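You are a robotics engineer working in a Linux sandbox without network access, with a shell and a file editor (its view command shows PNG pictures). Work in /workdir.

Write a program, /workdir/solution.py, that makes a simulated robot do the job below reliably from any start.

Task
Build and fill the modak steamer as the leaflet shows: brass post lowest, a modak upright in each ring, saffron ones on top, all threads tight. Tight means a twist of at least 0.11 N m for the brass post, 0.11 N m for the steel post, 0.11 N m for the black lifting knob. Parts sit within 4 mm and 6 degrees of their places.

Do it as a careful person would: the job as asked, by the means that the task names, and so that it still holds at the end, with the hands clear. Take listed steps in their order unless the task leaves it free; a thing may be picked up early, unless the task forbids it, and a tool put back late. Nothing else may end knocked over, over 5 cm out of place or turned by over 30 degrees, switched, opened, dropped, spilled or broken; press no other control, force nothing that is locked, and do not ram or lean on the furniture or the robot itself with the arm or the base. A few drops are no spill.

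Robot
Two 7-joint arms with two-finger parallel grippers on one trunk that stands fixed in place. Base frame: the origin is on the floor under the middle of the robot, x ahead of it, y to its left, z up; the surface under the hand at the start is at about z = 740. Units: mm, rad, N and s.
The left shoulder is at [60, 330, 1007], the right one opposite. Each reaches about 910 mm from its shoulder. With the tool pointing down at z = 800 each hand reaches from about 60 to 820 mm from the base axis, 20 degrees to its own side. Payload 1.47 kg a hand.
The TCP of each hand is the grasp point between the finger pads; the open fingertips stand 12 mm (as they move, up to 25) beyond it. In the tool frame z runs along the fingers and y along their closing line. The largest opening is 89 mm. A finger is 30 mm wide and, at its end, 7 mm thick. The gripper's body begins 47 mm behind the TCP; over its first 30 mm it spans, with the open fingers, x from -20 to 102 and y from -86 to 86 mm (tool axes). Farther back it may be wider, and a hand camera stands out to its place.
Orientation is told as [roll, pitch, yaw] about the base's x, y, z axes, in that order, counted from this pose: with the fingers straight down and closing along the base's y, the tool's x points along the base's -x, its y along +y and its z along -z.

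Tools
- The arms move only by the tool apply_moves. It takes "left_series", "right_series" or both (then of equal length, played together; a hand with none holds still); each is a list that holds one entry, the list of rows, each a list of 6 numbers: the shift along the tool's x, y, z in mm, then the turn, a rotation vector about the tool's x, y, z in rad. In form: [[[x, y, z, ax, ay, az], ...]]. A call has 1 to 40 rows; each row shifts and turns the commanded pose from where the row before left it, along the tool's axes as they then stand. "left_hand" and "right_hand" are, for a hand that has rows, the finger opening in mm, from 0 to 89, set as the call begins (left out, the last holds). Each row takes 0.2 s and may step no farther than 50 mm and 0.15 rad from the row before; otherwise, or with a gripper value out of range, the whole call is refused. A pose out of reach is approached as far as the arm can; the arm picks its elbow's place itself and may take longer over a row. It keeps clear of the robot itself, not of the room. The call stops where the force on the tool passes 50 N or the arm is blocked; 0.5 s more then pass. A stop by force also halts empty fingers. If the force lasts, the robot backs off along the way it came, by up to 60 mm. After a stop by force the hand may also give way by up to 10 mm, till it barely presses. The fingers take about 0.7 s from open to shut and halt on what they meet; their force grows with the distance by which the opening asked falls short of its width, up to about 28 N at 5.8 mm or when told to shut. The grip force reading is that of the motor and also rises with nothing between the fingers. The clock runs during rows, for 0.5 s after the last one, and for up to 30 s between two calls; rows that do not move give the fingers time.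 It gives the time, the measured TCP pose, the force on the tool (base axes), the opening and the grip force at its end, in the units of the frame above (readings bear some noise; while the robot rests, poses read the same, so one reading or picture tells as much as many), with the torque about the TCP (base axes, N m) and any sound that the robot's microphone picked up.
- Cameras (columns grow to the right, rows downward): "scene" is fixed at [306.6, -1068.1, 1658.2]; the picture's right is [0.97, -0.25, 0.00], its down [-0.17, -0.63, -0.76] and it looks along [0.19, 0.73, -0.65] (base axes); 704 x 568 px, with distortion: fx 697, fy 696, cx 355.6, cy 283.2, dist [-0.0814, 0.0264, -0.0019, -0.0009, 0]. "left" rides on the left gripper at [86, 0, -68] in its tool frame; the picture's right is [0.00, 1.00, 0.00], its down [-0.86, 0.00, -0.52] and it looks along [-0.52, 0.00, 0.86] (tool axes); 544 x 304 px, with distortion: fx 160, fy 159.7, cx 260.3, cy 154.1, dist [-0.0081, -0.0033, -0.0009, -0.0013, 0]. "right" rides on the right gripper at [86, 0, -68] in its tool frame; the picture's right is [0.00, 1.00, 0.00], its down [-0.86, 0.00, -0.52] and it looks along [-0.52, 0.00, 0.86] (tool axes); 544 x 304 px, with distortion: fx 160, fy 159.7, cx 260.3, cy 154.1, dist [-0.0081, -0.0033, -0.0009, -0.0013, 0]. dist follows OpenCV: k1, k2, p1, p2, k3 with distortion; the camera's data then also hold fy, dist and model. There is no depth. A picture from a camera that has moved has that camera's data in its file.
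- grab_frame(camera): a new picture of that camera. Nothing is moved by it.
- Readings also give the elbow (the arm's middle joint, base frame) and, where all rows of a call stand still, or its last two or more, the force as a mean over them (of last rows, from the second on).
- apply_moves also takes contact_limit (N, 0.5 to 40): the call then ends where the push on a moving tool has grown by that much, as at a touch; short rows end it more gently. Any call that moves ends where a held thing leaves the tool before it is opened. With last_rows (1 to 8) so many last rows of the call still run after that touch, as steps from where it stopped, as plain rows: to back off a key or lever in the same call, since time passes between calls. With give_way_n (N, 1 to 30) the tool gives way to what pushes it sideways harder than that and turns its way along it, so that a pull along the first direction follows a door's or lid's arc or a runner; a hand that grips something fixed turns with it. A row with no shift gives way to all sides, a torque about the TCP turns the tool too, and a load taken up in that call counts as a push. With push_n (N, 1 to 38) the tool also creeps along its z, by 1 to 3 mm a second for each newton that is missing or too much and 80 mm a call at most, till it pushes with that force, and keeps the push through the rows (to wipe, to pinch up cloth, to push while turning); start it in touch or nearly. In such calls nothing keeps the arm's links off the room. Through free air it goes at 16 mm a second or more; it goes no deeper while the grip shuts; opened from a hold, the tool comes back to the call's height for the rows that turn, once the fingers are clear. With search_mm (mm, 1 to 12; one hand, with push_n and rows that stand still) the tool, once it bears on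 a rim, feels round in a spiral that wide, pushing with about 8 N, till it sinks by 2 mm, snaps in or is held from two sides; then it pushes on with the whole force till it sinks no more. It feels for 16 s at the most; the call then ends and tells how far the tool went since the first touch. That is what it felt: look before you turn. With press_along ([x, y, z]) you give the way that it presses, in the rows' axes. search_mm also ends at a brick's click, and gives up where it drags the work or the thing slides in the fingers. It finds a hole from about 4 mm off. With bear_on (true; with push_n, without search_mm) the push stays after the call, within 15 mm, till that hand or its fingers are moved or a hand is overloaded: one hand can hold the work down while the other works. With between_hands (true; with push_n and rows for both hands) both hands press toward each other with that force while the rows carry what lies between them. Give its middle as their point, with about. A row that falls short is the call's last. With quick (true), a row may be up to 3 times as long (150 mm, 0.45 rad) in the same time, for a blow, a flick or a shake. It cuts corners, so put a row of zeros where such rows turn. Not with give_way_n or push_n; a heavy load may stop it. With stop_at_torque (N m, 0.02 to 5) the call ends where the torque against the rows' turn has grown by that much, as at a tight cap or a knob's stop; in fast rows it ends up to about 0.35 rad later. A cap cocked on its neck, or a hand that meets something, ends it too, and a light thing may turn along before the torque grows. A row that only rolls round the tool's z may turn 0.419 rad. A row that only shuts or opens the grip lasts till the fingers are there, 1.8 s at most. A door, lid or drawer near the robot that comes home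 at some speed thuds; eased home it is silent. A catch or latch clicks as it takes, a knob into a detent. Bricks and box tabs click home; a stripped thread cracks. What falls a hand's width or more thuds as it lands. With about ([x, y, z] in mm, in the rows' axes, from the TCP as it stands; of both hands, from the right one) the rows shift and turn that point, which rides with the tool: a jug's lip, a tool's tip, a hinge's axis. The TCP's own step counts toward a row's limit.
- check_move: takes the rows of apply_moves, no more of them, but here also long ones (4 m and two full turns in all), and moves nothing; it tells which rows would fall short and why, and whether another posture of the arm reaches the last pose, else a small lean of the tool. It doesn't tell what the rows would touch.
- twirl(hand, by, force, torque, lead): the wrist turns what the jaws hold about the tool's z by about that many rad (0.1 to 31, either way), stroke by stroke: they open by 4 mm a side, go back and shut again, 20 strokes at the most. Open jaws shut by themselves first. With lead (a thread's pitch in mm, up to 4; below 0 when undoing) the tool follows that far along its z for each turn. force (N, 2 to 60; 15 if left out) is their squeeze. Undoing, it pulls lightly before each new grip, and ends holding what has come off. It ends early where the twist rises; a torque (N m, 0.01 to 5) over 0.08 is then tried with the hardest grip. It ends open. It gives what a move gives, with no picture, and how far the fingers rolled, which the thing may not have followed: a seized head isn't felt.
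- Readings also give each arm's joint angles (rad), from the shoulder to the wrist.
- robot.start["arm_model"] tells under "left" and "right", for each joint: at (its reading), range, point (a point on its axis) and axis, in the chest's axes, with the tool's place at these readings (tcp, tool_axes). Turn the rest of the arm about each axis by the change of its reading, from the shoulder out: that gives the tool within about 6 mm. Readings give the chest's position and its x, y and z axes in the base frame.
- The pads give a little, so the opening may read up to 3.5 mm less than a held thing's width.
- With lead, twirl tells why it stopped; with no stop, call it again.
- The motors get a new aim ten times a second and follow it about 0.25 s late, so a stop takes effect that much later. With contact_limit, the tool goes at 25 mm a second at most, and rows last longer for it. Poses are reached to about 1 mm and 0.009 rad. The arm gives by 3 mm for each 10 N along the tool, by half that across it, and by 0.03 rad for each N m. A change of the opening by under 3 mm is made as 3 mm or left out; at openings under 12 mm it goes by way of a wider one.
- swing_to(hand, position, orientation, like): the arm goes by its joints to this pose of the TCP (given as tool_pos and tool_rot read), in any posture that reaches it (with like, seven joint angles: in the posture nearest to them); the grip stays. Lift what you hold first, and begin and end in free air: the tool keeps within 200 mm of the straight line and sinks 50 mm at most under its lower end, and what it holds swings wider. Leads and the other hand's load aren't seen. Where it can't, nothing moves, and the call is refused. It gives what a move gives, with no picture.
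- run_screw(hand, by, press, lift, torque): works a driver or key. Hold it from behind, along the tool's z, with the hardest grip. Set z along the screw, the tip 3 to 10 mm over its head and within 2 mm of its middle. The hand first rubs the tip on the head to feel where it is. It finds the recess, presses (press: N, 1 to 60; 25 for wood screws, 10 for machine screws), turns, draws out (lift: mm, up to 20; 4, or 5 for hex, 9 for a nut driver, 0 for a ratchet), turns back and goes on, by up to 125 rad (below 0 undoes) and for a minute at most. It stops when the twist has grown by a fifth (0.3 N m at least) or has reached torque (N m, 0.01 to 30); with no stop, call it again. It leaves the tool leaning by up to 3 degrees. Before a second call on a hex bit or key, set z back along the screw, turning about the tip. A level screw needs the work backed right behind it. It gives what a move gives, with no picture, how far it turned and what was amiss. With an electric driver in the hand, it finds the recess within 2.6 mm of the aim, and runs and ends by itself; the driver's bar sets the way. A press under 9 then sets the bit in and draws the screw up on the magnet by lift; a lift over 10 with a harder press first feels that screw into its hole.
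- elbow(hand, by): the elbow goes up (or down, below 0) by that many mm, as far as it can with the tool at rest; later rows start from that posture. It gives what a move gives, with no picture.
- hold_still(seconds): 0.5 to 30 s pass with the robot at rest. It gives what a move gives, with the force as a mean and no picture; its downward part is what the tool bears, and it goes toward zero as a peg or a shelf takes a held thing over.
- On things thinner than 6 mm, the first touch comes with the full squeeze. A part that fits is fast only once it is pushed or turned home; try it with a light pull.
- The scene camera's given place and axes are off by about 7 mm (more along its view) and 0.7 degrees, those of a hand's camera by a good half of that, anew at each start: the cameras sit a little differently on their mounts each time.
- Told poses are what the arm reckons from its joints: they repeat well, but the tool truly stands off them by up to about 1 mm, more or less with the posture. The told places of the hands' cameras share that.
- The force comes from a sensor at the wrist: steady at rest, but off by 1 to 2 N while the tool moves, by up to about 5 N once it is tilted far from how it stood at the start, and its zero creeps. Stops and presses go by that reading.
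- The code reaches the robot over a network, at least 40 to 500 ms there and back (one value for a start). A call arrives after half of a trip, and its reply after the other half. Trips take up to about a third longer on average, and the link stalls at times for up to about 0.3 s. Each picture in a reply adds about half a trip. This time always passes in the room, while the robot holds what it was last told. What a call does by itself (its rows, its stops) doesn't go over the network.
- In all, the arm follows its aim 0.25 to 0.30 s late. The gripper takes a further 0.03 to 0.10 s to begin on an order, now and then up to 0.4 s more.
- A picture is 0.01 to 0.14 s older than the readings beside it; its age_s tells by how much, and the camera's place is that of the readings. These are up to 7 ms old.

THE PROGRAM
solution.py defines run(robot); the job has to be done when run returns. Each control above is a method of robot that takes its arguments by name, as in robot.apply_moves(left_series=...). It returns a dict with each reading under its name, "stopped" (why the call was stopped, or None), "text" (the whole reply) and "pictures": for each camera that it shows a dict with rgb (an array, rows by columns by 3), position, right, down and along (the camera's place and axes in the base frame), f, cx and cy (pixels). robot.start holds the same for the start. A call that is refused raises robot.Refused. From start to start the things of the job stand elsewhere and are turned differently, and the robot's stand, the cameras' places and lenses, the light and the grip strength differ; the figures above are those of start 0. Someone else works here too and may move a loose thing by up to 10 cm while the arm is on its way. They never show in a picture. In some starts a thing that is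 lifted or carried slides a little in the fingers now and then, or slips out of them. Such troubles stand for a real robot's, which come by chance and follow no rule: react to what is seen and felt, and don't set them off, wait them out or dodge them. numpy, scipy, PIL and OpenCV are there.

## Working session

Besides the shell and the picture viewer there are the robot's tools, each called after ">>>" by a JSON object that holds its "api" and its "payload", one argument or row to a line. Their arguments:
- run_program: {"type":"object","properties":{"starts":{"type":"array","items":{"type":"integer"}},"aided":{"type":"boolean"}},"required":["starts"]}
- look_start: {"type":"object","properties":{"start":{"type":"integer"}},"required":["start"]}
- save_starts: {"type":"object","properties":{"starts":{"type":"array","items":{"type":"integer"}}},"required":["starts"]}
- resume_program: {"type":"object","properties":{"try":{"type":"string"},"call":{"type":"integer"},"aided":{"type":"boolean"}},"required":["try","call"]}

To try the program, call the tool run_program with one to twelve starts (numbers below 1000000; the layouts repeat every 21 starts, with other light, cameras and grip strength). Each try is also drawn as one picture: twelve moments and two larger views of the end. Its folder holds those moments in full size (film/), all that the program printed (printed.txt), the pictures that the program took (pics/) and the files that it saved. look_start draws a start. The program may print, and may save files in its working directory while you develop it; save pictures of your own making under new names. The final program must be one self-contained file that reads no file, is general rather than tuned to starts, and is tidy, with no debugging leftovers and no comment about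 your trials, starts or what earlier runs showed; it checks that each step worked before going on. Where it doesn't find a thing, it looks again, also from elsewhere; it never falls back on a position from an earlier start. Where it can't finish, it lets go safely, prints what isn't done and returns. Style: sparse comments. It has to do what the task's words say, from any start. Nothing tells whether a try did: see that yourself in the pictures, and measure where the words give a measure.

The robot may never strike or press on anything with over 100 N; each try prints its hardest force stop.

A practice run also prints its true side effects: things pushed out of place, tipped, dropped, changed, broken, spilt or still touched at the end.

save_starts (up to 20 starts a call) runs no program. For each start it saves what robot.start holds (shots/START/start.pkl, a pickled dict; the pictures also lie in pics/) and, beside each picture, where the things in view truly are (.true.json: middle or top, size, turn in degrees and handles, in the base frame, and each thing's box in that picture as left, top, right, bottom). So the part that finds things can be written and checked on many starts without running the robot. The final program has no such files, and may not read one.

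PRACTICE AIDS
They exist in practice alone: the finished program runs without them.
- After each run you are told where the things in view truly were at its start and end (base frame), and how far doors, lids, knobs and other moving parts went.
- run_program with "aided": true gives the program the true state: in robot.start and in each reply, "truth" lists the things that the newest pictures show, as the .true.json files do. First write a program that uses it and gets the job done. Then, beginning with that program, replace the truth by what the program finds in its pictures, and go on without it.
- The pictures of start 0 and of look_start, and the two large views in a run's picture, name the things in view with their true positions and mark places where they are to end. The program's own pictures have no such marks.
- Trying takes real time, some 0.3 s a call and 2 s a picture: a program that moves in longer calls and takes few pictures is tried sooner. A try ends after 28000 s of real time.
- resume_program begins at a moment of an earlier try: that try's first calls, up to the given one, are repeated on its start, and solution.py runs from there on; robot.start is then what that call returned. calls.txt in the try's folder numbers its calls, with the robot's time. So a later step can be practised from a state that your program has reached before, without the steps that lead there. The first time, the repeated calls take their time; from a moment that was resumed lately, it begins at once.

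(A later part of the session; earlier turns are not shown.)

```bash
cd /workdir; cat src/d_scene.py src/d_screw.py
```

```text
# ---------------------------------------------------------------- the table and what is known of it

class Workshop:
    def __init__(self, robot):
        self.arms = [Arm(robot, "left"), Arm(robot, "right")]
        self.things, self.scenery, self.table = [], np.ones(GRID.shape[:2], bool), np.zeros(GRID.shape[:2], bool)
        self.top = None
        self.rod, self.filled, self.built = None, [], []
        self.working = self.arms[0]
        self.doubts, self.bumps = [], []

    def stack_parts(self):
        if self.top is None:
            return []
        height = self.top[2, 3] - TABLE
        parts = surface([[(84, -height), (84, 24 - height), (79, 15)], [(2.5, 0), (2.5, 14)]], self.top)
        standing = [(MODAK, RINGS[ring]) for ring in self.filled] + ([(SOLIDS[self.rod], 0)] if self.rod else [])
        return parts + [points for solid, at in standing for points in surface(solid, self.top @ pose(at + FLOOR * UP))]

    def ground(self, *without, storeys=0):
        """What stands on the table; with storeys, the stack is as high as it will be then, and a little wider."""
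        far = self.scenery & (GRID[..., 0] > 780)
        heights = np.where(far, np.minimum(10 + 1.6 * CELL * far.cumsum(axis=0), 280), 45 * self.scenery)
        heights = heights.astype(np.float32)
        parts = self.stack_parts()
        if parts:
            raise_to(heights, parts[0])
            heights[np.linalg.norm(GRID - self.top[:2, 3], axis=2) < 76.5] = self.top[2, 3] - TABLE + FLOOR + 1
        if parts and storeys:
            top = pose(at_height(self.top[:3, 3], BOSS + (storeys - 1) * STOREY))
            parts += surface([[(96, 15)], [(78, 45)], [(27, 74)]], top)
        for points in parts[1:] + [p for thing in self.things if thing not in without for p in thing.parts]:
            raise_to(heights, points)
        return Ground(heights)

    def note(self, pictures):
        """Brings the list of things up to date wherever the pictures show the table."""
        chart = Chart(pictures, self.stack_parts() + [points for stray in self.strays for points in stray.parts])
        found, rest = things_in(chart)
        for old, new in itertools.product(self.things, found):
            if {old.kind, new.kind} == {"base", "plate"} and apart(old.at, new.at) < 12:
                new.kind = old.kind
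        room = cv2.distanceTransform((chart.seen & ~rest).astype(np.uint8), cv2.DIST_L2, 5) * CELL
        self.things = found + [old for old in self.things if old.level > TABLE
                               or room[tuple(cell_of(old.at))] < 0.6 * old.radius
                               and all(apart(old.at, new.at) > 0.5 * max(old.radius, new.radius) for new in found)]
        if self.top is not None:
            self.things = [thing for thing in self.things if thing.level > TABLE or apart(thing.at, self.top[:3, 3]) > 86]
        self.scenery &= rest | ~chart.seen
        return chart, rest

    def survey(self, arm, pictures=None):
        if pictures is None:
            rows = (600, 340, 80) if arm.shoulder[1] > 0 else (-460, -190)
            spots = [(x, y, TABLE) for k, y in enumerate(rows) for x in (400, 630, 850)[::1 - 2 * (k % 2)]]
            ground = self.ground()
            pictures = [p for p in (arm.look(np.array(spot), [320], ground, (0, -30, 30)) for spot in spots) if p]
        chart, rest = self.note(pictures)
        self.scenery[chart.seen] = rest[chart.seen]
        patches, _ = ndimage.label(self.scenery)
        self.scenery &= np.bincount(patches.ravel())[patches] * CELL ** 2 > 1000
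        self.table |= ~self.scenery
        return pictures

    def take_turn(self, arm):
        """Sends the other arm out of the way, and gives this one a fresh posture if it needs one."""
        for other in self.arms:
            if other is not arm and not other.parked:
                other.park(self.ground())
        self.working = arm
        if not arm.parked and (not arm.calibrated or abs(arm.joints[2]) > 0.75):
            arm.park(self.ground())

    def calibrate(self, arm, plate):
        """Finds how the hand's camera really sits, from a plate's holes seen from all round."""
        sightings, turns, ground = [], [], self.ground()
        for spin, distance in ((-120, 200), (-80, 150), (-40, 220), (0, 150), (40, 220), (80, 150), (120, 200)):
            picture = arm.look(plate[:3, 3], [distance], ground, [spin])
            guesses = [shifted(plate, dz * UP) for dz in range(-18, 19, 3)]
            found = picture and find_plate(picture, guesses, range(0, 180, 2), 36)
            if found and len(found[1]) >= 18:
                if sightings and found[0][:3, 0] @ seen[:3, 0] < 0:
                    found = found[0], found[1] * [-1, -1, 1], found[2]
                else:
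                    seen = pose(at_height(found[0][:3, 3], plate[2, 3]), about(UP, heading_of(found[0][:3, 0])))
                sightings.append((picture, *found[1:]))
                turns.append(spin)
        if len(turns) >= 3 and np.ptp(turns) >= 80:
            mount, miss = solve_mount(sightings, seen)
            if miss < 0.6:
                arm.mount, arm.calibrated = mount, True
        return arm.calibrated

    def ready(self, arm):
        """Looks over an arm's side of the table and checks its camera, unless that has been done."""
        if arm.calibrated:
            return
        self.take_turn(arm)
        pictures = self.survey(arm)
        plates = [thing.frame for thing in self.things if thing.kind == "plate"]
        plates += [] if self.top is None else [self.top]
        for plate in sorted(plates, key=lambda T: abs(apart(T[:3, 3], arm.shoulder) - 520))[:2]:
            if self.calibrate(arm, plate):
                self.survey(arm, pictures)
                return
        raise Trouble(f"found no plate to check the {arm.side} camera on")

    @property
    def able(self):
        return [arm for arm in self.arms if arm.calibrated]

    def resurvey(self):
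        for arm in self.able:
            self.take_turn(arm)
            self.survey(arm)

    def nearest_arm(self, p):
        return min(self.able, key=lambda arm: apart(arm.shoulder, p))

    def measure(self, picture, thing):
        """The thing as a close picture shows it, or None if it does not look like one."""
        patches, count = ndimage.label(self.scenery & (np.linalg.norm(GRID - thing.at, axis=2) < 75))
        hidden = [np.insert(GRID[patches == n + 1], 2, TABLE + 12, axis=1) for n in range(count)]
        hidden += self.stack_parts() + [points for other in self.things for points in other.parts]

        def fitted(guesses, penalty=lambda _: 0.0):
            best, misfit = min((fit_outline(picture, guess, hidden) for guess in guesses),
                               key=lambda c: c[1] + penalty(c[0]))
            return best if misfit < 0.3 else None

        def lying(headings, prop=0):
            return [Thing(thing.kind, thing.at, heading, True, prop=prop) for heading in headings]

        if thing.kind in ("plate", "base"):
            found = find_plate(picture, [pose(at_height(thing.at, TABLE))], range(0, 180, 2), 14, LEVEL)
            if found and len(found[1]) >= 16:
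                return Thing("plate", found[0][:2, 3], heading_of(found[0][:3, 0]))
            if thing.kind == "plate" and (self.top is not None or self.of_kind("base")):
                return None
            base = fitted([Thing("base", thing.at)])
            return base and Thing("base", find_rim(picture, base.at))
        if thing.kind in RODS:
            return fitted([Thing(thing.kind, thing.at)] + lying((thing.heading, thing.heading + 180)))
        upright = fitted([Thing(thing.kind, thing.at)])
        if upright and find_pleats(picture, upright.frame[:3, 3], 3) is not None:
            return upright
        # Shadow may hide the pleats. A fallen modak rests either on its tip or on its belly.
        on_tip, on_belly = lying(range(0, 360, 45)), lying(range(0, 360, 45), 38)
        return fitted([Thing(thing.kind, thing.at)] + on_tip + on_belly,
                      lambda modak: unevenness(picture, modak) if modak.lying and not modak.prop else 0.05)

    def of_kind(self, kind):
        return [thing for thing in self.things if thing.kind == kind]

    def doubted(self, thing):
        return sum(kind == thing.kind and apart(at, thing.at) < 30 for kind, at in self.doubts)

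    def search(self, kind):
        """Looks over the table again, and then closely at whatever may have been mistaken, till a thing of that kind shows."""
        def missing():
            return all(self.doubted(thing) for thing in self.of_kind(kind))

        if missing():
            self.find_fallen(kind)
        for thing in [thing for thing in self.things if thing.kind in (*RODS, "other")]:
            if missing():
                arm = self.nearest_arm(thing.at)
                self.take_turn(arm)
                self.glance(arm, thing.at, (190, 240, 300))
        if not self.of_kind(kind):
            raise Trouble(f"found no {kind}")

    def glance(self, arm, at, distances, turns=ALL_ROUND):
        picture = arm.look(at_height(at, TABLE + 12), distances, self.ground(), turns)
        if picture:
            self.note([picture])
        return picture

    def inspect(self, arm, thing):
        """Looks at a thing from close by, following it if it has been moved."""
        if thing.level > TABLE:
            return thing

        def nearest(within):
            return min((other for other in self.of_kind(thing.kind) if apart(other.at, thing.at) < within),
                       key=lambda other: apart(other.at, thing.at), default=None)

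        near = (190, 240, 300) if thing.radius > 50 or thing.kind in RODS and not thing.lying else (150, 190, 240, 300)
        for turns in (ALL_ROUND, ALL_ROUND, (-110, -70, 70, 110), (-25, 25)):
            picture = self.glance(arm, thing.at, near, turns)
            found = picture and nearest(25)
            if found:
                self.things.remove(found)
                exact = self.measure(picture, found)
                self.things.append(exact or found)
                if exact and exact.kind == thing.kind:
                    return exact
                if exact:
                    break
            self.glance(arm, thing.at, (310, 270), turns)
            if not nearest(140):
                break
            thing = nearest(140)
        self.doubts.append((thing.kind, thing.at))
        raise Trouble(f"lost sight of the {thing.kind}")

    def find_stack(self, arm, beside=0):
        """Measures where the top plate is now; gives the picture."""
        for distances, aside in (((160, 190, 230, 280), beside), ((260, 220), 0), ((190, 230), 0)):
            picture = arm.look(self.top[:3, 3], distances, self.ground(), beside=aside)
            if picture is None:
                continue
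            near = find_plate(picture, [self.top], np.arange(-12, 12.1, 1.5), 10, LEVEL)
            found = near or find_plate(picture, [self.top], range(-90, 90, 2), 115, LEVEL)
            if found and len(found[1]) >= (10 if near else 14):
                self.top = found[0]
                if near:
                    return picture
        raise Trouble("cannot make out the top plate")

    def ring_offset(self, arm, ring, picture, enough):
        """How far the modak stands from the middle of its ring, or None if none is seen upright there."""
        foot = placed(self.top, RINGS[ring] + FLOOR * UP)
        offset = find_pleats(picture, foot, 6)
        if offset is not None and np.linalg.norm(offset) < enough:
            return offset
        for turns in ((0, 45, -45), (90, -90, 135, -135)):
            picture = arm.look(foot, (160, 190, 230), self.ground(), turns)
            closer = picture and find_pleats(picture, foot, 15)
            if closer is not None:
                return closer
        return offset

    def check_rings(self, arm, newest=3.4):
        """Tells whether every filled ring holds an upright modak; one that does not counts as empty again."""
        picture, filled = self.find_stack(arm), list(self.filled)
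        for ring in filled:
            allowed = newest if ring == filled[-1] else 3.4
            offset = self.ring_offset(arm, ring, picture, allowed)
            if offset is None or np.linalg.norm(offset) > allowed:
                self.give_up_ring(ring, offset)
        return filled == self.filled

    def give_up_ring(self, ring, offset):
        """Counts a ring as empty, and its modak as loose if it is known where it stands."""
        self.filled.remove(ring)
        kind, foot = self.built.pop(), placed(self.top, RINGS[ring] + FLOOR * UP)
        if offset is not None:
            self.things.append(Thing(kind, foot[:2] + offset, level=foot[2]))

    @property
    def strays(self):
        return sorted((thing for thing in self.things if thing.level > TABLE), key=lambda thing: -thing.level)

    def lacking(self, kind):
        return len(self.of_kind(kind)) + self.built.count(kind) < ORDER.count(kind)

    def look_for_plate(self, at, arm=None):
        """Lists a plate near that place as a stray if it lies askew or on top of something."""
        arm = arm or self.nearest_arm(at)
        self.take_turn(arm)
        level = TABLE if self.top is None or apart(at, self.top[:3, 3]) > 200 else self.top[2, 3]
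        picture = arm.look(at_height(at, level + 40), (230, 270, 310), self.ground())
        found = picture and find_plate(picture, askew(at, level + 85), range(0, 180, 3), 80)
        if not found or len(found[1]) < 18:
            return
        F = found[0]
        closer = arm.look(F[:3, 3], (170, 200, 240), self.ground())
        F = (closer and find_plate(closer, [F], (0, -2, 2), 8) or found)[0]
        if self.top is not None and np.linalg.norm(F[:3, 3] - self.top[:3, 3]) < 12:
            return
        if F[2, 3] < TABLE + 3 and any(apart(plate.at, F[:3, 3]) < 12 for plate in self.of_kind("plate")):
            return
        mistaken = self.of_kind("plate") + self.of_kind("base") * (self.top is not None or len(self.of_kind("base")) > 1)
        self.things = [thing for thing in self.things if thing not in mistaken or apart(thing.at, F[:3, 3]) > 30]
        self.scenery &= np.linalg.norm(GRID - F[:2, 3], axis=2) > 115
        lean = swing_between(UP, F[:3, 2])
        self.things.append(Thing("plate", F[:2, 3], heading_of((turn(-lean) @ F[:3, :3])[:, 0]),
                                 level=max(F[2, 3], TABLE + 0.1), lean=tuple(lean)))

    def hiding_places(self):
        """Where a missing plate may be: in heaps that have come up on the table, on the stack, or listed wrongly."""
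        depth = cv2.distanceTransform((self.scenery & self.table).astype(np.uint8), cv2.DIST_L2, 5) * CELL
        places = []
        while len(places) < 4 and depth.max() > 16:
            places.append(GRID[np.unravel_index(depth.argmax(), depth.shape)])
            depth[np.linalg.norm(GRID - places[-1], axis=2) < 100] = 0
        return (places + ([] if self.top is None else [self.top[:2, 3]])
                + [dish.at for dish in self.of_kind("base") + list(filter(self.doubted, self.of_kind("plate")))])

    def find_fallen(self, kind, lost_at=None):
        """Looks for things of that kind that have fallen: on the table, and then on top of other things."""
        self.things = [thing for thing in self.things if thing.level == TABLE]
        self.resurvey()
        if kind == "plate":
            if lost_at is not None:
                self.look_for_plate(lost_at)
            for at in self.hiding_places():
                if self.lacking(kind) or any(self.doubted(plate) and apart(plate.at, at) < 30 for plate in self.of_kind(kind)):
                    self.look_for_plate(at)
            return
        if self.top is None:
            return
        arm = self.nearest_arm(self.top[:3, 3])
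        self.take_turn(arm)
        if self.rod:
            self.check_rings(arm)
        if not self.lacking(kind):
            return
        pictures = [picture for turns in ((-120, -80), (0, -30, 30), (120, 80))
                    if (picture := arm.look(self.top[:3, 3], (170, 200, 240), self.ground(), turns))]
        while pictures and self.lacking(kind):
            others = self.stack_parts()[1:] + [points for thing in self.strays for points in thing.parts]
            stray, score = find_stray(pictures, kind, self.top, others)
            if score < 0.3:
                return
            for picture in pictures if stray.solid is MODAK else ():
                offset = find_pleats(picture, at_height(stray.at, stray.level), 12)
                if offset is not None:
                    stray = Thing(kind, stray.at + offset, level=stray.level)
                    break
            self.things.append(stray)

    def free_spots(self, thing, arms, need, clear_of=None):
        """Places on the table with room round them, in easy reach of all these arms."""
        room = cv2.distanceTransform((self.ground(thing).heights == 0).astype(np.uint8), cv2.DIST_L2, 5) * CELL
        fine = room > need
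        if clear_of:
            fine &= np.linalg.norm(GRID - clear_of.at, axis=2) > 140 + thing.radius + clear_of.radius
        for arm in arms:
            fine &= np.abs(np.linalg.norm(GRID - arm.shoulder[:2], axis=2) - 525) < 125
        score = np.where(fine, np.minimum(room, need + 45) - 0.08 * np.linalg.norm(GRID - thing.at, axis=2), -np.inf)
        spots = []
        while len(spots) < 6 and np.isfinite(score.max()):
            spots.append(GRID[np.unravel_index(score.argmax(), score.shape)])
            score[np.linalg.norm(GRID - spots[-1], axis=2) < 70] = -np.inf
        return spots


# ---------------------------------------------------------------- threads

TIGHT = 0.11


class Screwing:
    """Turns a rod that sits on its stud down the thread, stroke by stroke, and then tight."""

    def __init__(self, arm, hold, T, ground):
        self.arm, self.hold, self.start = arm, hold, T
        self.foot = (T @ np.linalg.inv(hold.grip))[:3, 3]
        self.first, self.last = self.limit(1, ground), self.limit(-1, ground)
        self.zero = 0.0

    def spun(self, angle):
        return swung(self.start, self.foot, about(UP, angle))

    def limit(self, way, ground):
        q, angle = self.arm.joints, 0
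        while abs(angle) < 104 and hand_clear(self.spun(angle + 8 * way), ground, self.hold.opening):
            q = self.arm.trace(q, [self.spun(angle + 8 * way)])
            if q is None:
                break
            angle += 8 * way
        return angle

    @property
    def angle(self):
        return math.degrees(turn_vector(self.arm.aim[:3, :3] @ self.start[:3, :3].T)[2])

    @property
    def twist(self):
        lever = (self.arm.tool[:3, 3] - self.foot) / 1000
        return self.arm.read("torque")[2] + np.cross(lever, self.arm.read("force"))[2] - self.zero

    def turn_by(self, degrees, **options):
        """Turns clockwise while pressing down, which also keeps the base from turning along."""
        steps = np.linspace(0, degrees, math.ceil(degrees / 8) + 1)[1:]
        return self.arm.play([swung(self.arm.aim, self.foot, about(UP, -a)) for a in steps],
                             push_n=5, press_along=(-self.start[2, :3]).tolist(), **options)

    def go_to(self, angle):
        self.arm.grip(self.hold.width + 11)
        self.arm.aim = self.arm.tool
        self.arm.play([self.spun(a) for a in np.linspace(self.angle, angle, int(abs(angle - self.angle) / 8) + 2)])

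    def new_grip(self):
        self.go_to(self.first)
        self.zero += self.twist
        return self.arm.squeeze(self.hold)

    def tighten(self):
        """Turns on in small steps; tells whether the twist comes up to well over what is asked."""
        twists = []
        while len(twists) < 12 and self.angle > self.last:
            self.turn_by(3)
            twists.append(self.twist)
            if len(twists) >= 3 and min(twists[-2:]) > 1.5 * TIGHT:
                return True
            if len(twists) >= 4 and max(twists[-3:]) < 0.6 * TIGHT:
                return False
        return len(twists) >= 4 and np.mean(sorted(twists)[-4:]) > 1.15 * TIGHT

    def run(self):
        """Gives True once the rod is tight, False if the fingers no longer find it."""
        turned = 0.0
        while turned < 3600:
            before = self.angle
            stiff = before - self.last > 8 and self.turn_by(before - self.last, stop_at_torque=0.09)
            turned += max(before - self.angle, 40)
            if not self.new_grip():
                return False
            if stiff and self.tighten():
                self.go_to(0)
                return True
        raise Stuck(f"the {self.hold.thing.kind} did not get tight")
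```

```bash
cd /workdir; cat src/e_job.py dev/log.py
```

```text
# ---------------------------------------------------------------- the job

PECKS = sorted((1.4 * (i * toward(0) + j * toward(60)) for i in range(-2, 3) for j in range(-2, 3) if abs(i + j) < 3),
               key=np.linalg.norm)
AHEAD = 8  # tightening a rod drags an upper plate round by about this much


@dataclass
class Plan:
    arm: Arm
    hold: Hold
    relay: Thing = None


class Job(Workshop):
    def pick_poses(self, arm, hold, ground, bare):
        thing = hold.thing
        frames = ([thing.frame] if thing.lying else spins(thing.frame, 90) if thing.solid is PLATE
                  else spins(replace(thing, heading=arm.outward(thing.at)).frame))
        return [(T, hover) for T, hover in arm.approaches(hold, frames, ground, bare, False)
                if all(np.abs(placed(T, finger_points(hold.opening)) - fingers).max() > 3 for fingers in self.bumps)]

    def place_poses(self, arm, hold, frames, ground):
        return arm.approaches(hold, frames, ground, ground, True)

    def ways(self, thing, most=50):
        return itertools.product(holds(thing, most), sorted(self.able, key=lambda arm: arm is not self.working))

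    def picks(self, thing, ground, bare, most=50):
        """The holds and arms with which a thing can be picked up, the best first."""
        return ((hold, arm) for hold, arm in self.ways(thing, most) if self.pick_poses(arm, hold, ground, bare))

    def plan(self, thing, frames):
        """How to get a thing into one of the frames: straight there, or else first to another place on the table."""
        ground, bare = self.ground(), self.ground(thing)
        upright, most = Thing(thing.kind, thing.at), 30 if thing.solid is MODAK else 16
        for hold, arm in () if thing.lying else self.picks(thing, ground, bare, most):
            if self.place_poses(arm, hold, frames, bare):
                return Plan(arm, hold)
        placer = next((arm for hold, arm in self.ways(upright, most) if self.place_poses(arm, hold, frames, bare)), None)
        if placer is None:
            raise Trouble(f"cannot reach the place for the {thing.kind}")
        picks = [(hold, arm) for hold, arm in self.picks(thing, ground, bare) if not hold.rough]
        need = upright.radius + (45 if thing.kind in RODS else 24)
        for company in ([placer], []) if thing.lying else ([placer],):
            spots = {arm: self.free_spots(thing, [arm] + company, need) for arm in self.able}
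            for hold, arm in picks:
                for relay in (Thing(thing.kind, spot) for spot in spots[arm]):
                    if self.place_poses(arm, hold, relay.frames, bare):
                        return Plan(arm, hold, relay)
        return self.plan_aside(thing)

    def plan_aside(self, thing, clear_of=None):
        """How to move a thing to a place where it is easy to get at, however high the stack grows."""
        ground, bare, later = self.ground(), self.ground(thing), self.ground(thing, storeys=3)

        @cache
        def relays(arm):
            places = [thing.put_down(spot, arm.outward(spot) + swing)
                      for spot in self.free_spots(thing, [arm], thing.radius + 32, clear_of)
                      for swing in ((180, 135, 225, 90, 270) if thing.lying else (0,))]
            return [relay for relay in places if any(self.pick_poses(arm, hold, later, later) for hold in handy(relay))]

        return next((Plan(arm, hold, relay) for hold, arm in self.picks(thing, ground, bare) for relay in relays(arm)
                     if self.place_poses(arm, hold, relay.frames, bare)), None)

    def obstacle(self, thing):
        """A neighbour that can be moved and keeps the hand from a thing."""
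        others = sorted((other for other in self.things if other is not thing and other.kind in SOLIDS
                         and other.kind != "base" and apart(other.at, thing.at) < 260),
                        key=lambda other: apart(other.at, thing.at) - other.radius)
        for n in range(1, len(others) + 1):
            if any(self.picks(thing, self.ground(*others[:n]), self.ground(thing, *others[:n]))):
                movable = next((other for other in others[n - 1::-1] + others[n:] if self.plan_aside(other, thing)), None)
                if movable:
                    return movable
                break
        raise Trouble(f"cannot get at the {thing.kind}")

    def shut_out(self, storeys):
        """The things that would be hard to get at once the stack is that high."""
        later = self.ground(*self.things, storeys=storeys)

        def hard(thing):
            return all(hold.rough for hold, _ in itertools.islice(self.picks(thing, later, later), 1))

        return [thing for thing in self.things if thing.kind in SOLIDS
                and (hard(thing) or thing.lying and hard(replace(thing, heading=thing.heading + 180)))]

    def come_over(self, arm, options, ground):
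        for _ in range(2 if options else 0):
            for T, hover in options[:5]:
                if arm.travel(hover, ground, [T]):
                    return T, hover
            arm.park(ground)
        raise Trouble("found no clear way")

    def pick(self, arm, hold):
        thing, ground, bare = hold.thing, self.ground(), self.ground(hold.thing)
        arm.grip(hold.opening)
        T, hover = self.come_over(arm, self.pick_poses(arm, hold, ground, bare), ground)
        if not still_there(arm.picture(), thing):
            self.doubts += [(thing.kind, thing.at)] * (thing.level > TABLE)
            raise Trouble(f"the {thing.kind} has moved")
        if thing.kind in RODS and not thing.lying:
            self.centre(arm, hold, T, bare)
        self.come_down(arm, hold, T)
        if not arm.squeeze(hold):
            arm.grip(hold.opening)
            self.doubts.append((thing.kind, thing.at))
            raise Trouble(f"missed the {thing.kind}")
        arm.take(hold)
        self.things.remove(thing)
        arm.move(hover, 15)
        if not arm.holding:
            raise Trouble(f"the {thing.kind} slipped out")

    def come_down(self, arm, hold, T):
        if arm.lower(T, 3, 1.5 if hold.thing.level > TABLE else 5) > 3:
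            self.doubts.append((hold.thing.kind, hold.thing.at))
            self.bumps.append(placed(T, finger_points(hold.opening)))
            raise Trouble("the fingers met something")

    def centre(self, arm, hold, T, bare):
        """Pinches a standing rod crosswise first, so that it ends in the middle of the pads."""
        for angle in (90, -90):
            turns = [swung(T, hold.thing.frame[:3, 3], about(UP, a)) for a in np.linspace(0, angle, 13)]
            over = [shifted(S, (arm.aim[2, 3] - T[2, 3]) * UP) for S in turns]
            if arm.trace(arm.joints, over + turns[::-1]) is not None and all(
                    hand_clear(S, bare, hold.opening) for S in turns):
                arm.play(over)
                self.come_down(arm, hold, turns[-1])
                arm.grip(0)
                arm.grip(hold.opening)
                arm.play(turns[::-1])
                return

    def let_go(self, arm, hover):
        arm.grip(arm.hold.parting)
        arm.take(None)
        arm.move(shifted(arm.aim, (hover[2, 3] - arm.aim[2, 3]) * UP), 15)

    def set_down(self, arm, frames):
        ground = self.ground()
        T, hover = self.come_over(arm, self.place_poses(arm, arm.hold, frames, ground), ground)
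        arm.lower(shifted(T, 12 * UP), 3, 5)
        if arm.lower(shifted(T, -4 * UP), 1.5 if arm.hold.soft else 2.5, 1) > 19:
            raise Trouble(f"the {arm.hold.thing.kind} touched down too early")
        self.let_go(arm, hover)

    def put_on_table(self, arm, relay):
        self.glance(arm, relay.at, (200, 260))
        if any(apart(other.at, relay.at) < other.radius + relay.radius for other in self.things):
            raise Trouble("the spot is no longer free")
        self.set_down(arm, relay.frames)
        self.things.append(relay)

    def take_up(self, thing, arm, planner, make_room=True):
        """Picks up a thing as planned after a close look, first moving any neighbour that is in the way."""
        for _ in range(7):
            self.take_turn(arm)
            thing = self.inspect(arm, thing)
            plan = planner(thing)
            if plan and plan.arm is arm:
                self.pick(arm, plan.hold)
                return plan
            if plan:
                arm = plan.arm
            elif make_room:
                self.move_aside(self.obstacle(thing), thing)
            else:
                break
        raise Trouble(f"cannot get at the {thing.kind}")

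    def move_aside(self, thing, clear_of=None):
        plan = self.take_up(thing, self.nearest_arm(thing.at), lambda seen: self.plan_aside(seen, clear_of), not clear_of)
        self.put_on_table(plan.arm, plan.relay)

    def clear_plate(self):
        """Takes all that is loose on the top plate down to the table, with any modak that is in the way."""
        while self.strays:
            movable = next((stray for stray in self.strays if self.plan_aside(stray)), None)
            if movable:
                self.move_aside(movable)
            elif self.filled and self.strays[0].solid is MODAK:
                nearest = min(self.filled, key=lambda ring: apart(placed(self.top, RINGS[ring]), self.strays[0].at))
                self.give_up_ring(nearest, np.zeros(2))
            else:
                raise Trouble(f"cannot get the {self.strays[0].kind} off the top plate")

    def choose(self, kind, frames):
        """The thing of that kind to take next, and the arm to look at it with."""
        self.search(kind)
        things = sorted(self.of_kind(kind), key=lambda thing: (
            thing.level == TABLE, self.doubted(thing),
            3 * min(apart(thing.at, frames[0][:3, 3]), 200) + apart(thing.at, self.nearest_arm(thing.at).shoulder)))
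        for thing in things if SOLIDS[kind] is MODAK else ():
            plan = self.plan(thing, frames)
            if plan:
                return thing, plan.arm
        return things[0], self.nearest_arm(things[0].at)

    def fetch(self, kind, frames):
        """Picks up a thing of that kind in a way that suits the frames; gives the arm that holds it."""
        thing, arm = self.choose(kind, frames)
        for _ in range(5):
            plan = self.take_up(thing, arm, lambda seen: self.plan(seen, frames))
            if plan.relay is None:
                return plan.arm
            self.put_on_table(plan.arm, plan.relay)
            thing = plan.relay
            arm = (self.plan(thing, frames) or plan).arm
        raise Trouble(f"could not get a good hold of the {kind}")

    def seat(self, arm, T, offsets, sink):
        """Lowers the load till it has sunk over the stud, trying the offsets in turn; T is its final pose."""
        on_stud = (14 if (T @ np.linalg.inv(arm.hold.grip))[2, 3] < BOSS + 20 else 12) - FLOOR * (arm.hold.thing.kind in RODS)
        for offset in offsets:
            aim = shifted(T, offset)
            arm.lower(shifted(aim, (on_stud + 5) * UP), 3, 5)
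            height = arm.lower(shifted(aim, -3 * UP), 2.5, 1) - 3
            if height < on_stud - sink:
                return
            if height > 27:
                break
            # A rod that has slid down in the fingers meets the stud earlier.
            on_stud = max(on_stud, height)
            arm.move(shifted(aim, max(height + 10, on_stud + 5) * UP))
        raise Trouble(f"the {arm.hold.thing.kind} did not go over the stud")

    def plate_in_hand(self, arm):
        """Measures how the plate hangs in the fingers; gives its pose."""
        picture = arm.picture()
        T, tips = picture.tool @ np.linalg.inv(arm.hold.grip), placed(picture.tool, [0, 0, 19])
        guesses = [shifted(swung(T, tips, about(picture.tool[:3, 0], a) @ about(picture.tool[:3, 1], b)), -drop * UP)
                   for a in range(-20, 21, 4) for b in (-10, -5, 0, 5, 10) for drop in (0, 5)]
        found = find_plate(picture, guesses, [yaw + quarter for yaw in range(-9, 10, 3) for quarter in (0, 90)], 14)
        if not found or len(found[1]) < 20:
            raise Trouble("cannot make out the plate in the hand")
        arm.hold.grip = np.linalg.inv(found[0]) @ picture.tool
        arm.take(arm.hold)
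        return found[0]

    def find_base(self):
        for _ in range(2):
            for dish in self.of_kind("base") + self.of_kind("plate"):
                arm = self.nearest_arm(dish.at)
                self.take_turn(arm)
                with suppress(Trouble):
                    self.inspect(arm, dish)
                if len(self.of_kind("base")) == 1:
                    return self.of_kind("base")[0]
            self.resurvey()
        raise Trouble("found no base")

    def seated(self, plate):
        """Whether a plate lies level over the stud, and an upper one with its rings over those below."""
        F = plate.frame
        if self.top is None:
            return F[2, 2] > 0.997 and abs(F[2, 3] - BOSS) < 4
        return (F[2, 2] > 0.997 and np.linalg.norm(F[:3, 3] - self.top[:3, 3] - STOREY * UP) < 6
                and abs(wrapped(plate.heading - heading_of(self.top[:3, 0]) - AHEAD, 90)) < 8)

    def bring_plate(self):
        def frames():
            return spins(pose(at_height(base.at, BOSS)) if base else self.top @ pose(STOREY * UP, about(UP, AHEAD)), 90)

        base = self.find_base() if self.top is None else None
        arm = self.fetch("plate", frames())
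        self.plate_in_hand(arm)
        if base:
            base = self.inspect(arm, base)
        else:
            self.find_stack(arm)
        ground = self.ground()
        T, hover = self.come_over(arm, self.place_poses(arm, arm.hold, frames(), ground), ground)
        goal = T @ np.linalg.inv(arm.hold.grip)
        self.plate_in_hand(arm)
        arm.move(shifted(goal @ arm.hold.grip, hover[:3, 3] - T[:3, 3]))
        self.seat(arm, goal @ arm.hold.grip, PECKS, 7)
        if self.plate_in_hand(arm)[2, 3] > goal[2, 3] + 6:
            raise Trouble("the plate rests on the stud")
        self.let_go(arm, hover)
        self.look_for_plate(goal[:2, 3], arm)

    def add_plate(self):
        storey = self.built.count("plate") + 1
        if not self.strays:
            if storey > 1:
                self.look_ahead(storey)
            self.bring_plate()
        plate = next((stray for stray in self.strays if stray.kind == "plate" and self.seated(stray)), None)
        if plate is None:
            self.clear_plate()
            self.find_fallen(self.built[-1] if self.built else "plate")
            raise Trouble("the plate did not come to sit over the stud")
        self.things = [thing for thing in self.things if thing is not plate and thing.kind != "base"]
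        self.top = Thing("plate", plate.at, plate.heading, level=BOSS + (storey - 1) * STOREY).frame
        self.rod, self.filled = None, []
        self.built.append("plate")

    def add_rod(self, kind):
        def frames():
            return spins(shifted(self.top, FLOOR * UP))

        self.clear_plate()
        if kind == RODS[0]:
            self.ready(self.arms[1])
            self.look_ahead(1)
        arm = self.fetch(kind, frames())
        self.find_stack(arm, beside=110)
        hold, ground = arm.hold, self.ground()
        T, hover = self.come_over(arm, self.place_poses(arm, hold, frames(), ground), ground)
        self.seat(arm, T, [PECKS[0], 7 * toward(heading_of(T[:3, 1]))] + PECKS, 3.3)
        arm.take(None)
        try:
            fast = Screwing(arm, hold, shifted(T, 4 * UP), ground).run()
        finally:
            arm.grip(hold.opening)
            arm.rise(hover[2, 3] - T[2, 3] + 10)
        if not fast:
            self.find_fallen(kind)
            raise Trouble(f"the {kind} has come off the stud")
        self.rod = kind
        self.built.append(kind)

    def add_modak(self, kind):
        def frames():
            return spins(self.top @ pose(RINGS[ring] + FLOOR * UP))

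        if [(stray.kind, stray.lying) for stray in self.strays] != [(kind, False)]:
            self.clear_plate()
        ring = min(set(range(4)) - set(self.filled), key=lambda ring: (
            [apart(stray.at, placed(self.top, RINGS[ring])) for stray in self.strays], -placed(self.top, RINGS[ring])[0]))
        if self.strays and not self.plan(self.strays[0], frames()):
            self.clear_plate()
        arm = self.fetch(kind, frames())
        again = arm.hold.thing.level > TABLE
        self.find_stack(arm, beside=110)
        self.set_down(arm, frames())
        self.filled.append(ring)
        self.built.append(kind)
        if not self.check_rings(arm, 3.4 if again else 2.8):
            if self.lacking(kind):
                self.find_fallen(kind)
            raise Trouble("a modak does not stand in the middle of its ring")

    def put_back(self, arm):
        thing = arm.hold.thing
        for spot in [thing.at] * (thing.level == TABLE) + self.free_spots(thing, [arm], thing.radius + 25):
            with suppress(Trouble):
                return self.put_on_table(arm, thing.put_down(spot, thing.heading))
            arm.rise(30)
            if not arm.holding:
                return None
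        with suppress(Trouble):
            arm.lower(pose(at_height(arm.aim[:3, 3], TABLE), arm.aim[:3, :3]), 2.5, 3)
        return None

    def recover(self):
        """Puts back whatever is in the hand and gets clear."""
        arm = self.working
        arm.rise(50)
        if arm.holding:
            self.put_back(arm)
        if arm.hold:
            kind, at = arm.hold.thing.kind, (arm.tool @ np.linalg.inv(arm.hold.grip))[:2, 3]
            arm.grip(arm.hold.opening)
            arm.take(None)
            arm.rise(60)
            self.find_fallen(kind, at)
        elif any(self.doubted(stray) for stray in self.strays):
            self.find_fallen(self.strays[0].kind)

    def attempt(self, name, step):
        try:
            step()
            return True
        except Stuck:
            raise
        except Trouble as trouble:
            print(f"{name}: {trouble}")
            with suppress(Trouble):
                self.recover()
            return False

    def look_ahead(self, storeys):
        tried = []
        for _ in range(10):
            thing = next((thing for thing in self.shut_out(storeys) if sum(apart(at, thing.at) < 15 for at in tried) < 2), None)
            if thing is None:
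                return
            tried.append(thing.at)
            self.attempt(f"moving the {thing.kind} clear of the stack", partial(self.move_aside, thing))

    def add(self, kind):
        self.ready(self.arms[0])
        if kind == "plate":
            self.add_plate()
        elif kind in RODS:
            self.add_rod(kind)
        else:
            self.add_modak(kind)

    def work(self):
        """Adds the next part of the leaflet's order till all are there, or one has failed too often."""
        failures = Counter()
        while (step := len(self.built)) < len(ORDER) and failures[step] < 10:
            failures[step] += not self.attempt(ORDER[step], partial(self.add, ORDER[step]))

    def finish(self):
        arm = self.working
        with suppress(Trouble):
            if arm.holding:
                self.put_back(arm)
            arm.grip(max(arm.opening, 20))
            arm.take(None)
            arm.park(self.ground())


def run(robot):
    job = Job(robot)
    try:
        job.work()
    except Exception as error:
        print(f"gave up: {error!r}")
    job.finish()
    left = ORDER[len(job.built):]
    print("not done: " + ", ".join(left) if left else "the steamer is built and filled")


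def _instrument():
    import pickle, functools, traceback, re, time
    global run, fit_outline, find_plate, find_stray
    np.set_printoptions(precision=2, suppress=True, linewidth=220)
    import builtins
    def brief(*a, **k):
        if k or len(a) > 1: return builtins.print(*a, **k)
        s = re.sub(r'stopped in row \d+ \(.* hand\): the held thing.*', 'SLIP', str(a[0])).replace('white ', 'w').replace('saffron ', 's').replace(' on plate ', '/')
        builtins.print(s[-700:] if 'line ' in s else s[:70])
    globals()['print'] = brief
    out = open('log.txt', 'w'); st = dict(n=0, pics=0, depth=0, ctx=[], shots=[], t=0)
    def say(*a): print(' ' * st['depth'], *a, file=out, flush=True, sep=' ')
    globals()['say'] = say; globals()['ST'] = st
    def short(x):
        if isinstance(x, Thing): return '%s@%.1f,%.1f h%.0f%s' % (x.kind, x.at[0], x.at[1], x.heading, ' lying' * int(x.lying))
        if isinstance(x, Arm): return x.side
        if isinstance(x, Hold): return 'hold(%s w%.0f)' % (short(x.thing), x.width)
        if isinstance(x, Plan): return 'plan(%s tilt %.0f w%.0f -> %s)' % (x.arm.side, math.degrees(math.acos(min(1, -(x.hold.thing.frame @ x.hold.grip)[2, 2]))), x.hold.width, short(x.relay))
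        if isinstance(x, np.ndarray) and x.shape == (4, 4): return 'T%s%s' % (x[:3, 3], Rotation.from_matrix(x[:3, :3] @ (DOWN if x[2, 2] < 0 else np.eye(3))).as_euler('xyz', degrees=True).round(1))
        if isinstance(x, (str, int, float, bool, type(None), np.floating, np.bool_)): return str(x)
        if isinstance(x, tuple): return '(' + ' '.join(map(short, x)) + ')'
        if isinstance(x, np.ndarray) and x.size < 4: return str(x)
        return '.'
    globals()['short'] = short
    class Proxy:
        def __init__(s, r): s.r = r; s.start = r.start; s.Refused = r.Refused
        def __getattr__(s, name):
            def call(**k):
                st['n'] += 1
                r = getattr(s.r, name)(**k)
                h = k.get('hand') or k.get('camera') or ('left' if 'left_series' in k else 'right')
                if name == 'grab_frame': st['pics'] += 1; say('#%d pic %d' % (st['n'], st['pics'])); return r
                o = {a: (round(b, 2) if isinstance(b, float) else b) for a, b in k.items() if 'series' not in a and a not in ('press_along', 'like', 'position', 'orientation')}
                extra = [l for l in r['text'].split('\n') if 'sound' in l or 'heard' in l]
                say('#%d' % st['n'], name[:5], h[0], len(k.get(h + '_series', [[]])[0]), o or '', r[h + '_tool_pos'], 'F', r[h + '_force'], 'Tz', r[h + '_torque'][2], 'w', r[h + '_grip_width'], r[h + '_grasp_force'], 't%.0f' % r['t'], ('STOP ' + r['stopped'][:110]) if r['stopped'] else '', *extra)
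                st['t'] = r['t']
                return r
            return call
    def wrap(cls, name):
        f = getattr(cls, name)
        @functools.wraps(f)
        def g(self, *a, **k):
            say('>', name, *map(short, a)); st['depth'] += 1; st['ctx'].append(name)
            try: r = f(self, *a, **k)
            except Trouble as e: say('!!', e); raise
            finally: st['depth'] -= 1; st['ctx'].pop()
            if r is not None: say('<', name, short(r))
            if name == 'find_stack': say('  top', short(self.top))
            return r
        setattr(cls, name, g)
    for n in 'clear_plate survey calibrate find_fallen check_rings ring_offset obstacle move_aside look_ahead plan_aside put_back inspect find_stack plan pick centre let_go set_down put_on_table fetch seat plate_in_hand add_plate add_rod screw add_modak recover check_modak check_height tighten'.split():
        if hasattr(Job, n): wrap(Job, n)
    wrap(Arm, 'park'); wrap(Screwing, 'run'); wrap(Screwing, 'tighten')
    fo, fp, pic = fit_outline, find_plate, Arm.picture
    def fit_outline(p, t, h):
        r = fo(p, t, h); say('fit', short(r[0]), '%.3f' % r[1]); return r
    def find_plate(*a, **k):
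        r = fp(*a, **k); say('holes', r and (len(r[1]), short(r[0]))); return r
    fs = find_stray
    def find_stray(*a):
        r = fs(*a); say('stray', short(r[0]), '%.2f' % r[1]); return r
    def picture(self):
        p = pic(self); j = st.get('job')
        st['shots'].append(dict(call=st['n'], ctx=list(st['ctx']), side=self.side, tool=p.tool, opening=p.opening, load=p.load, mount=self.mount, top=j and j.top, above=j and (j.rod, list(j.filled), list(j.built)), things=j and [(t.kind, t.at, t.heading, t.lying, t.level, t.prop) for t in j.things]))
        return p
    Arm.picture = picture
    init = Job.__init__
    def init2(self, robot): init(self, robot); st['job'] = self
    Job.__init__ = init2
    real = run
    def run(robot):
        try: real(Proxy(robot))
        except Exception: traceback.print_exc(file=out); print(traceback.format_exc()[-700:])
        finally:
            np.savez_compressed('scenery.npz', s=st['job'].scenery)
            pickle.dump(st['shots'], open('shots.pkl', 'wb')); out.close()
            print('calls', st['n'], 'pics', st['pics'], 't', st['t'])


_instrument()
```

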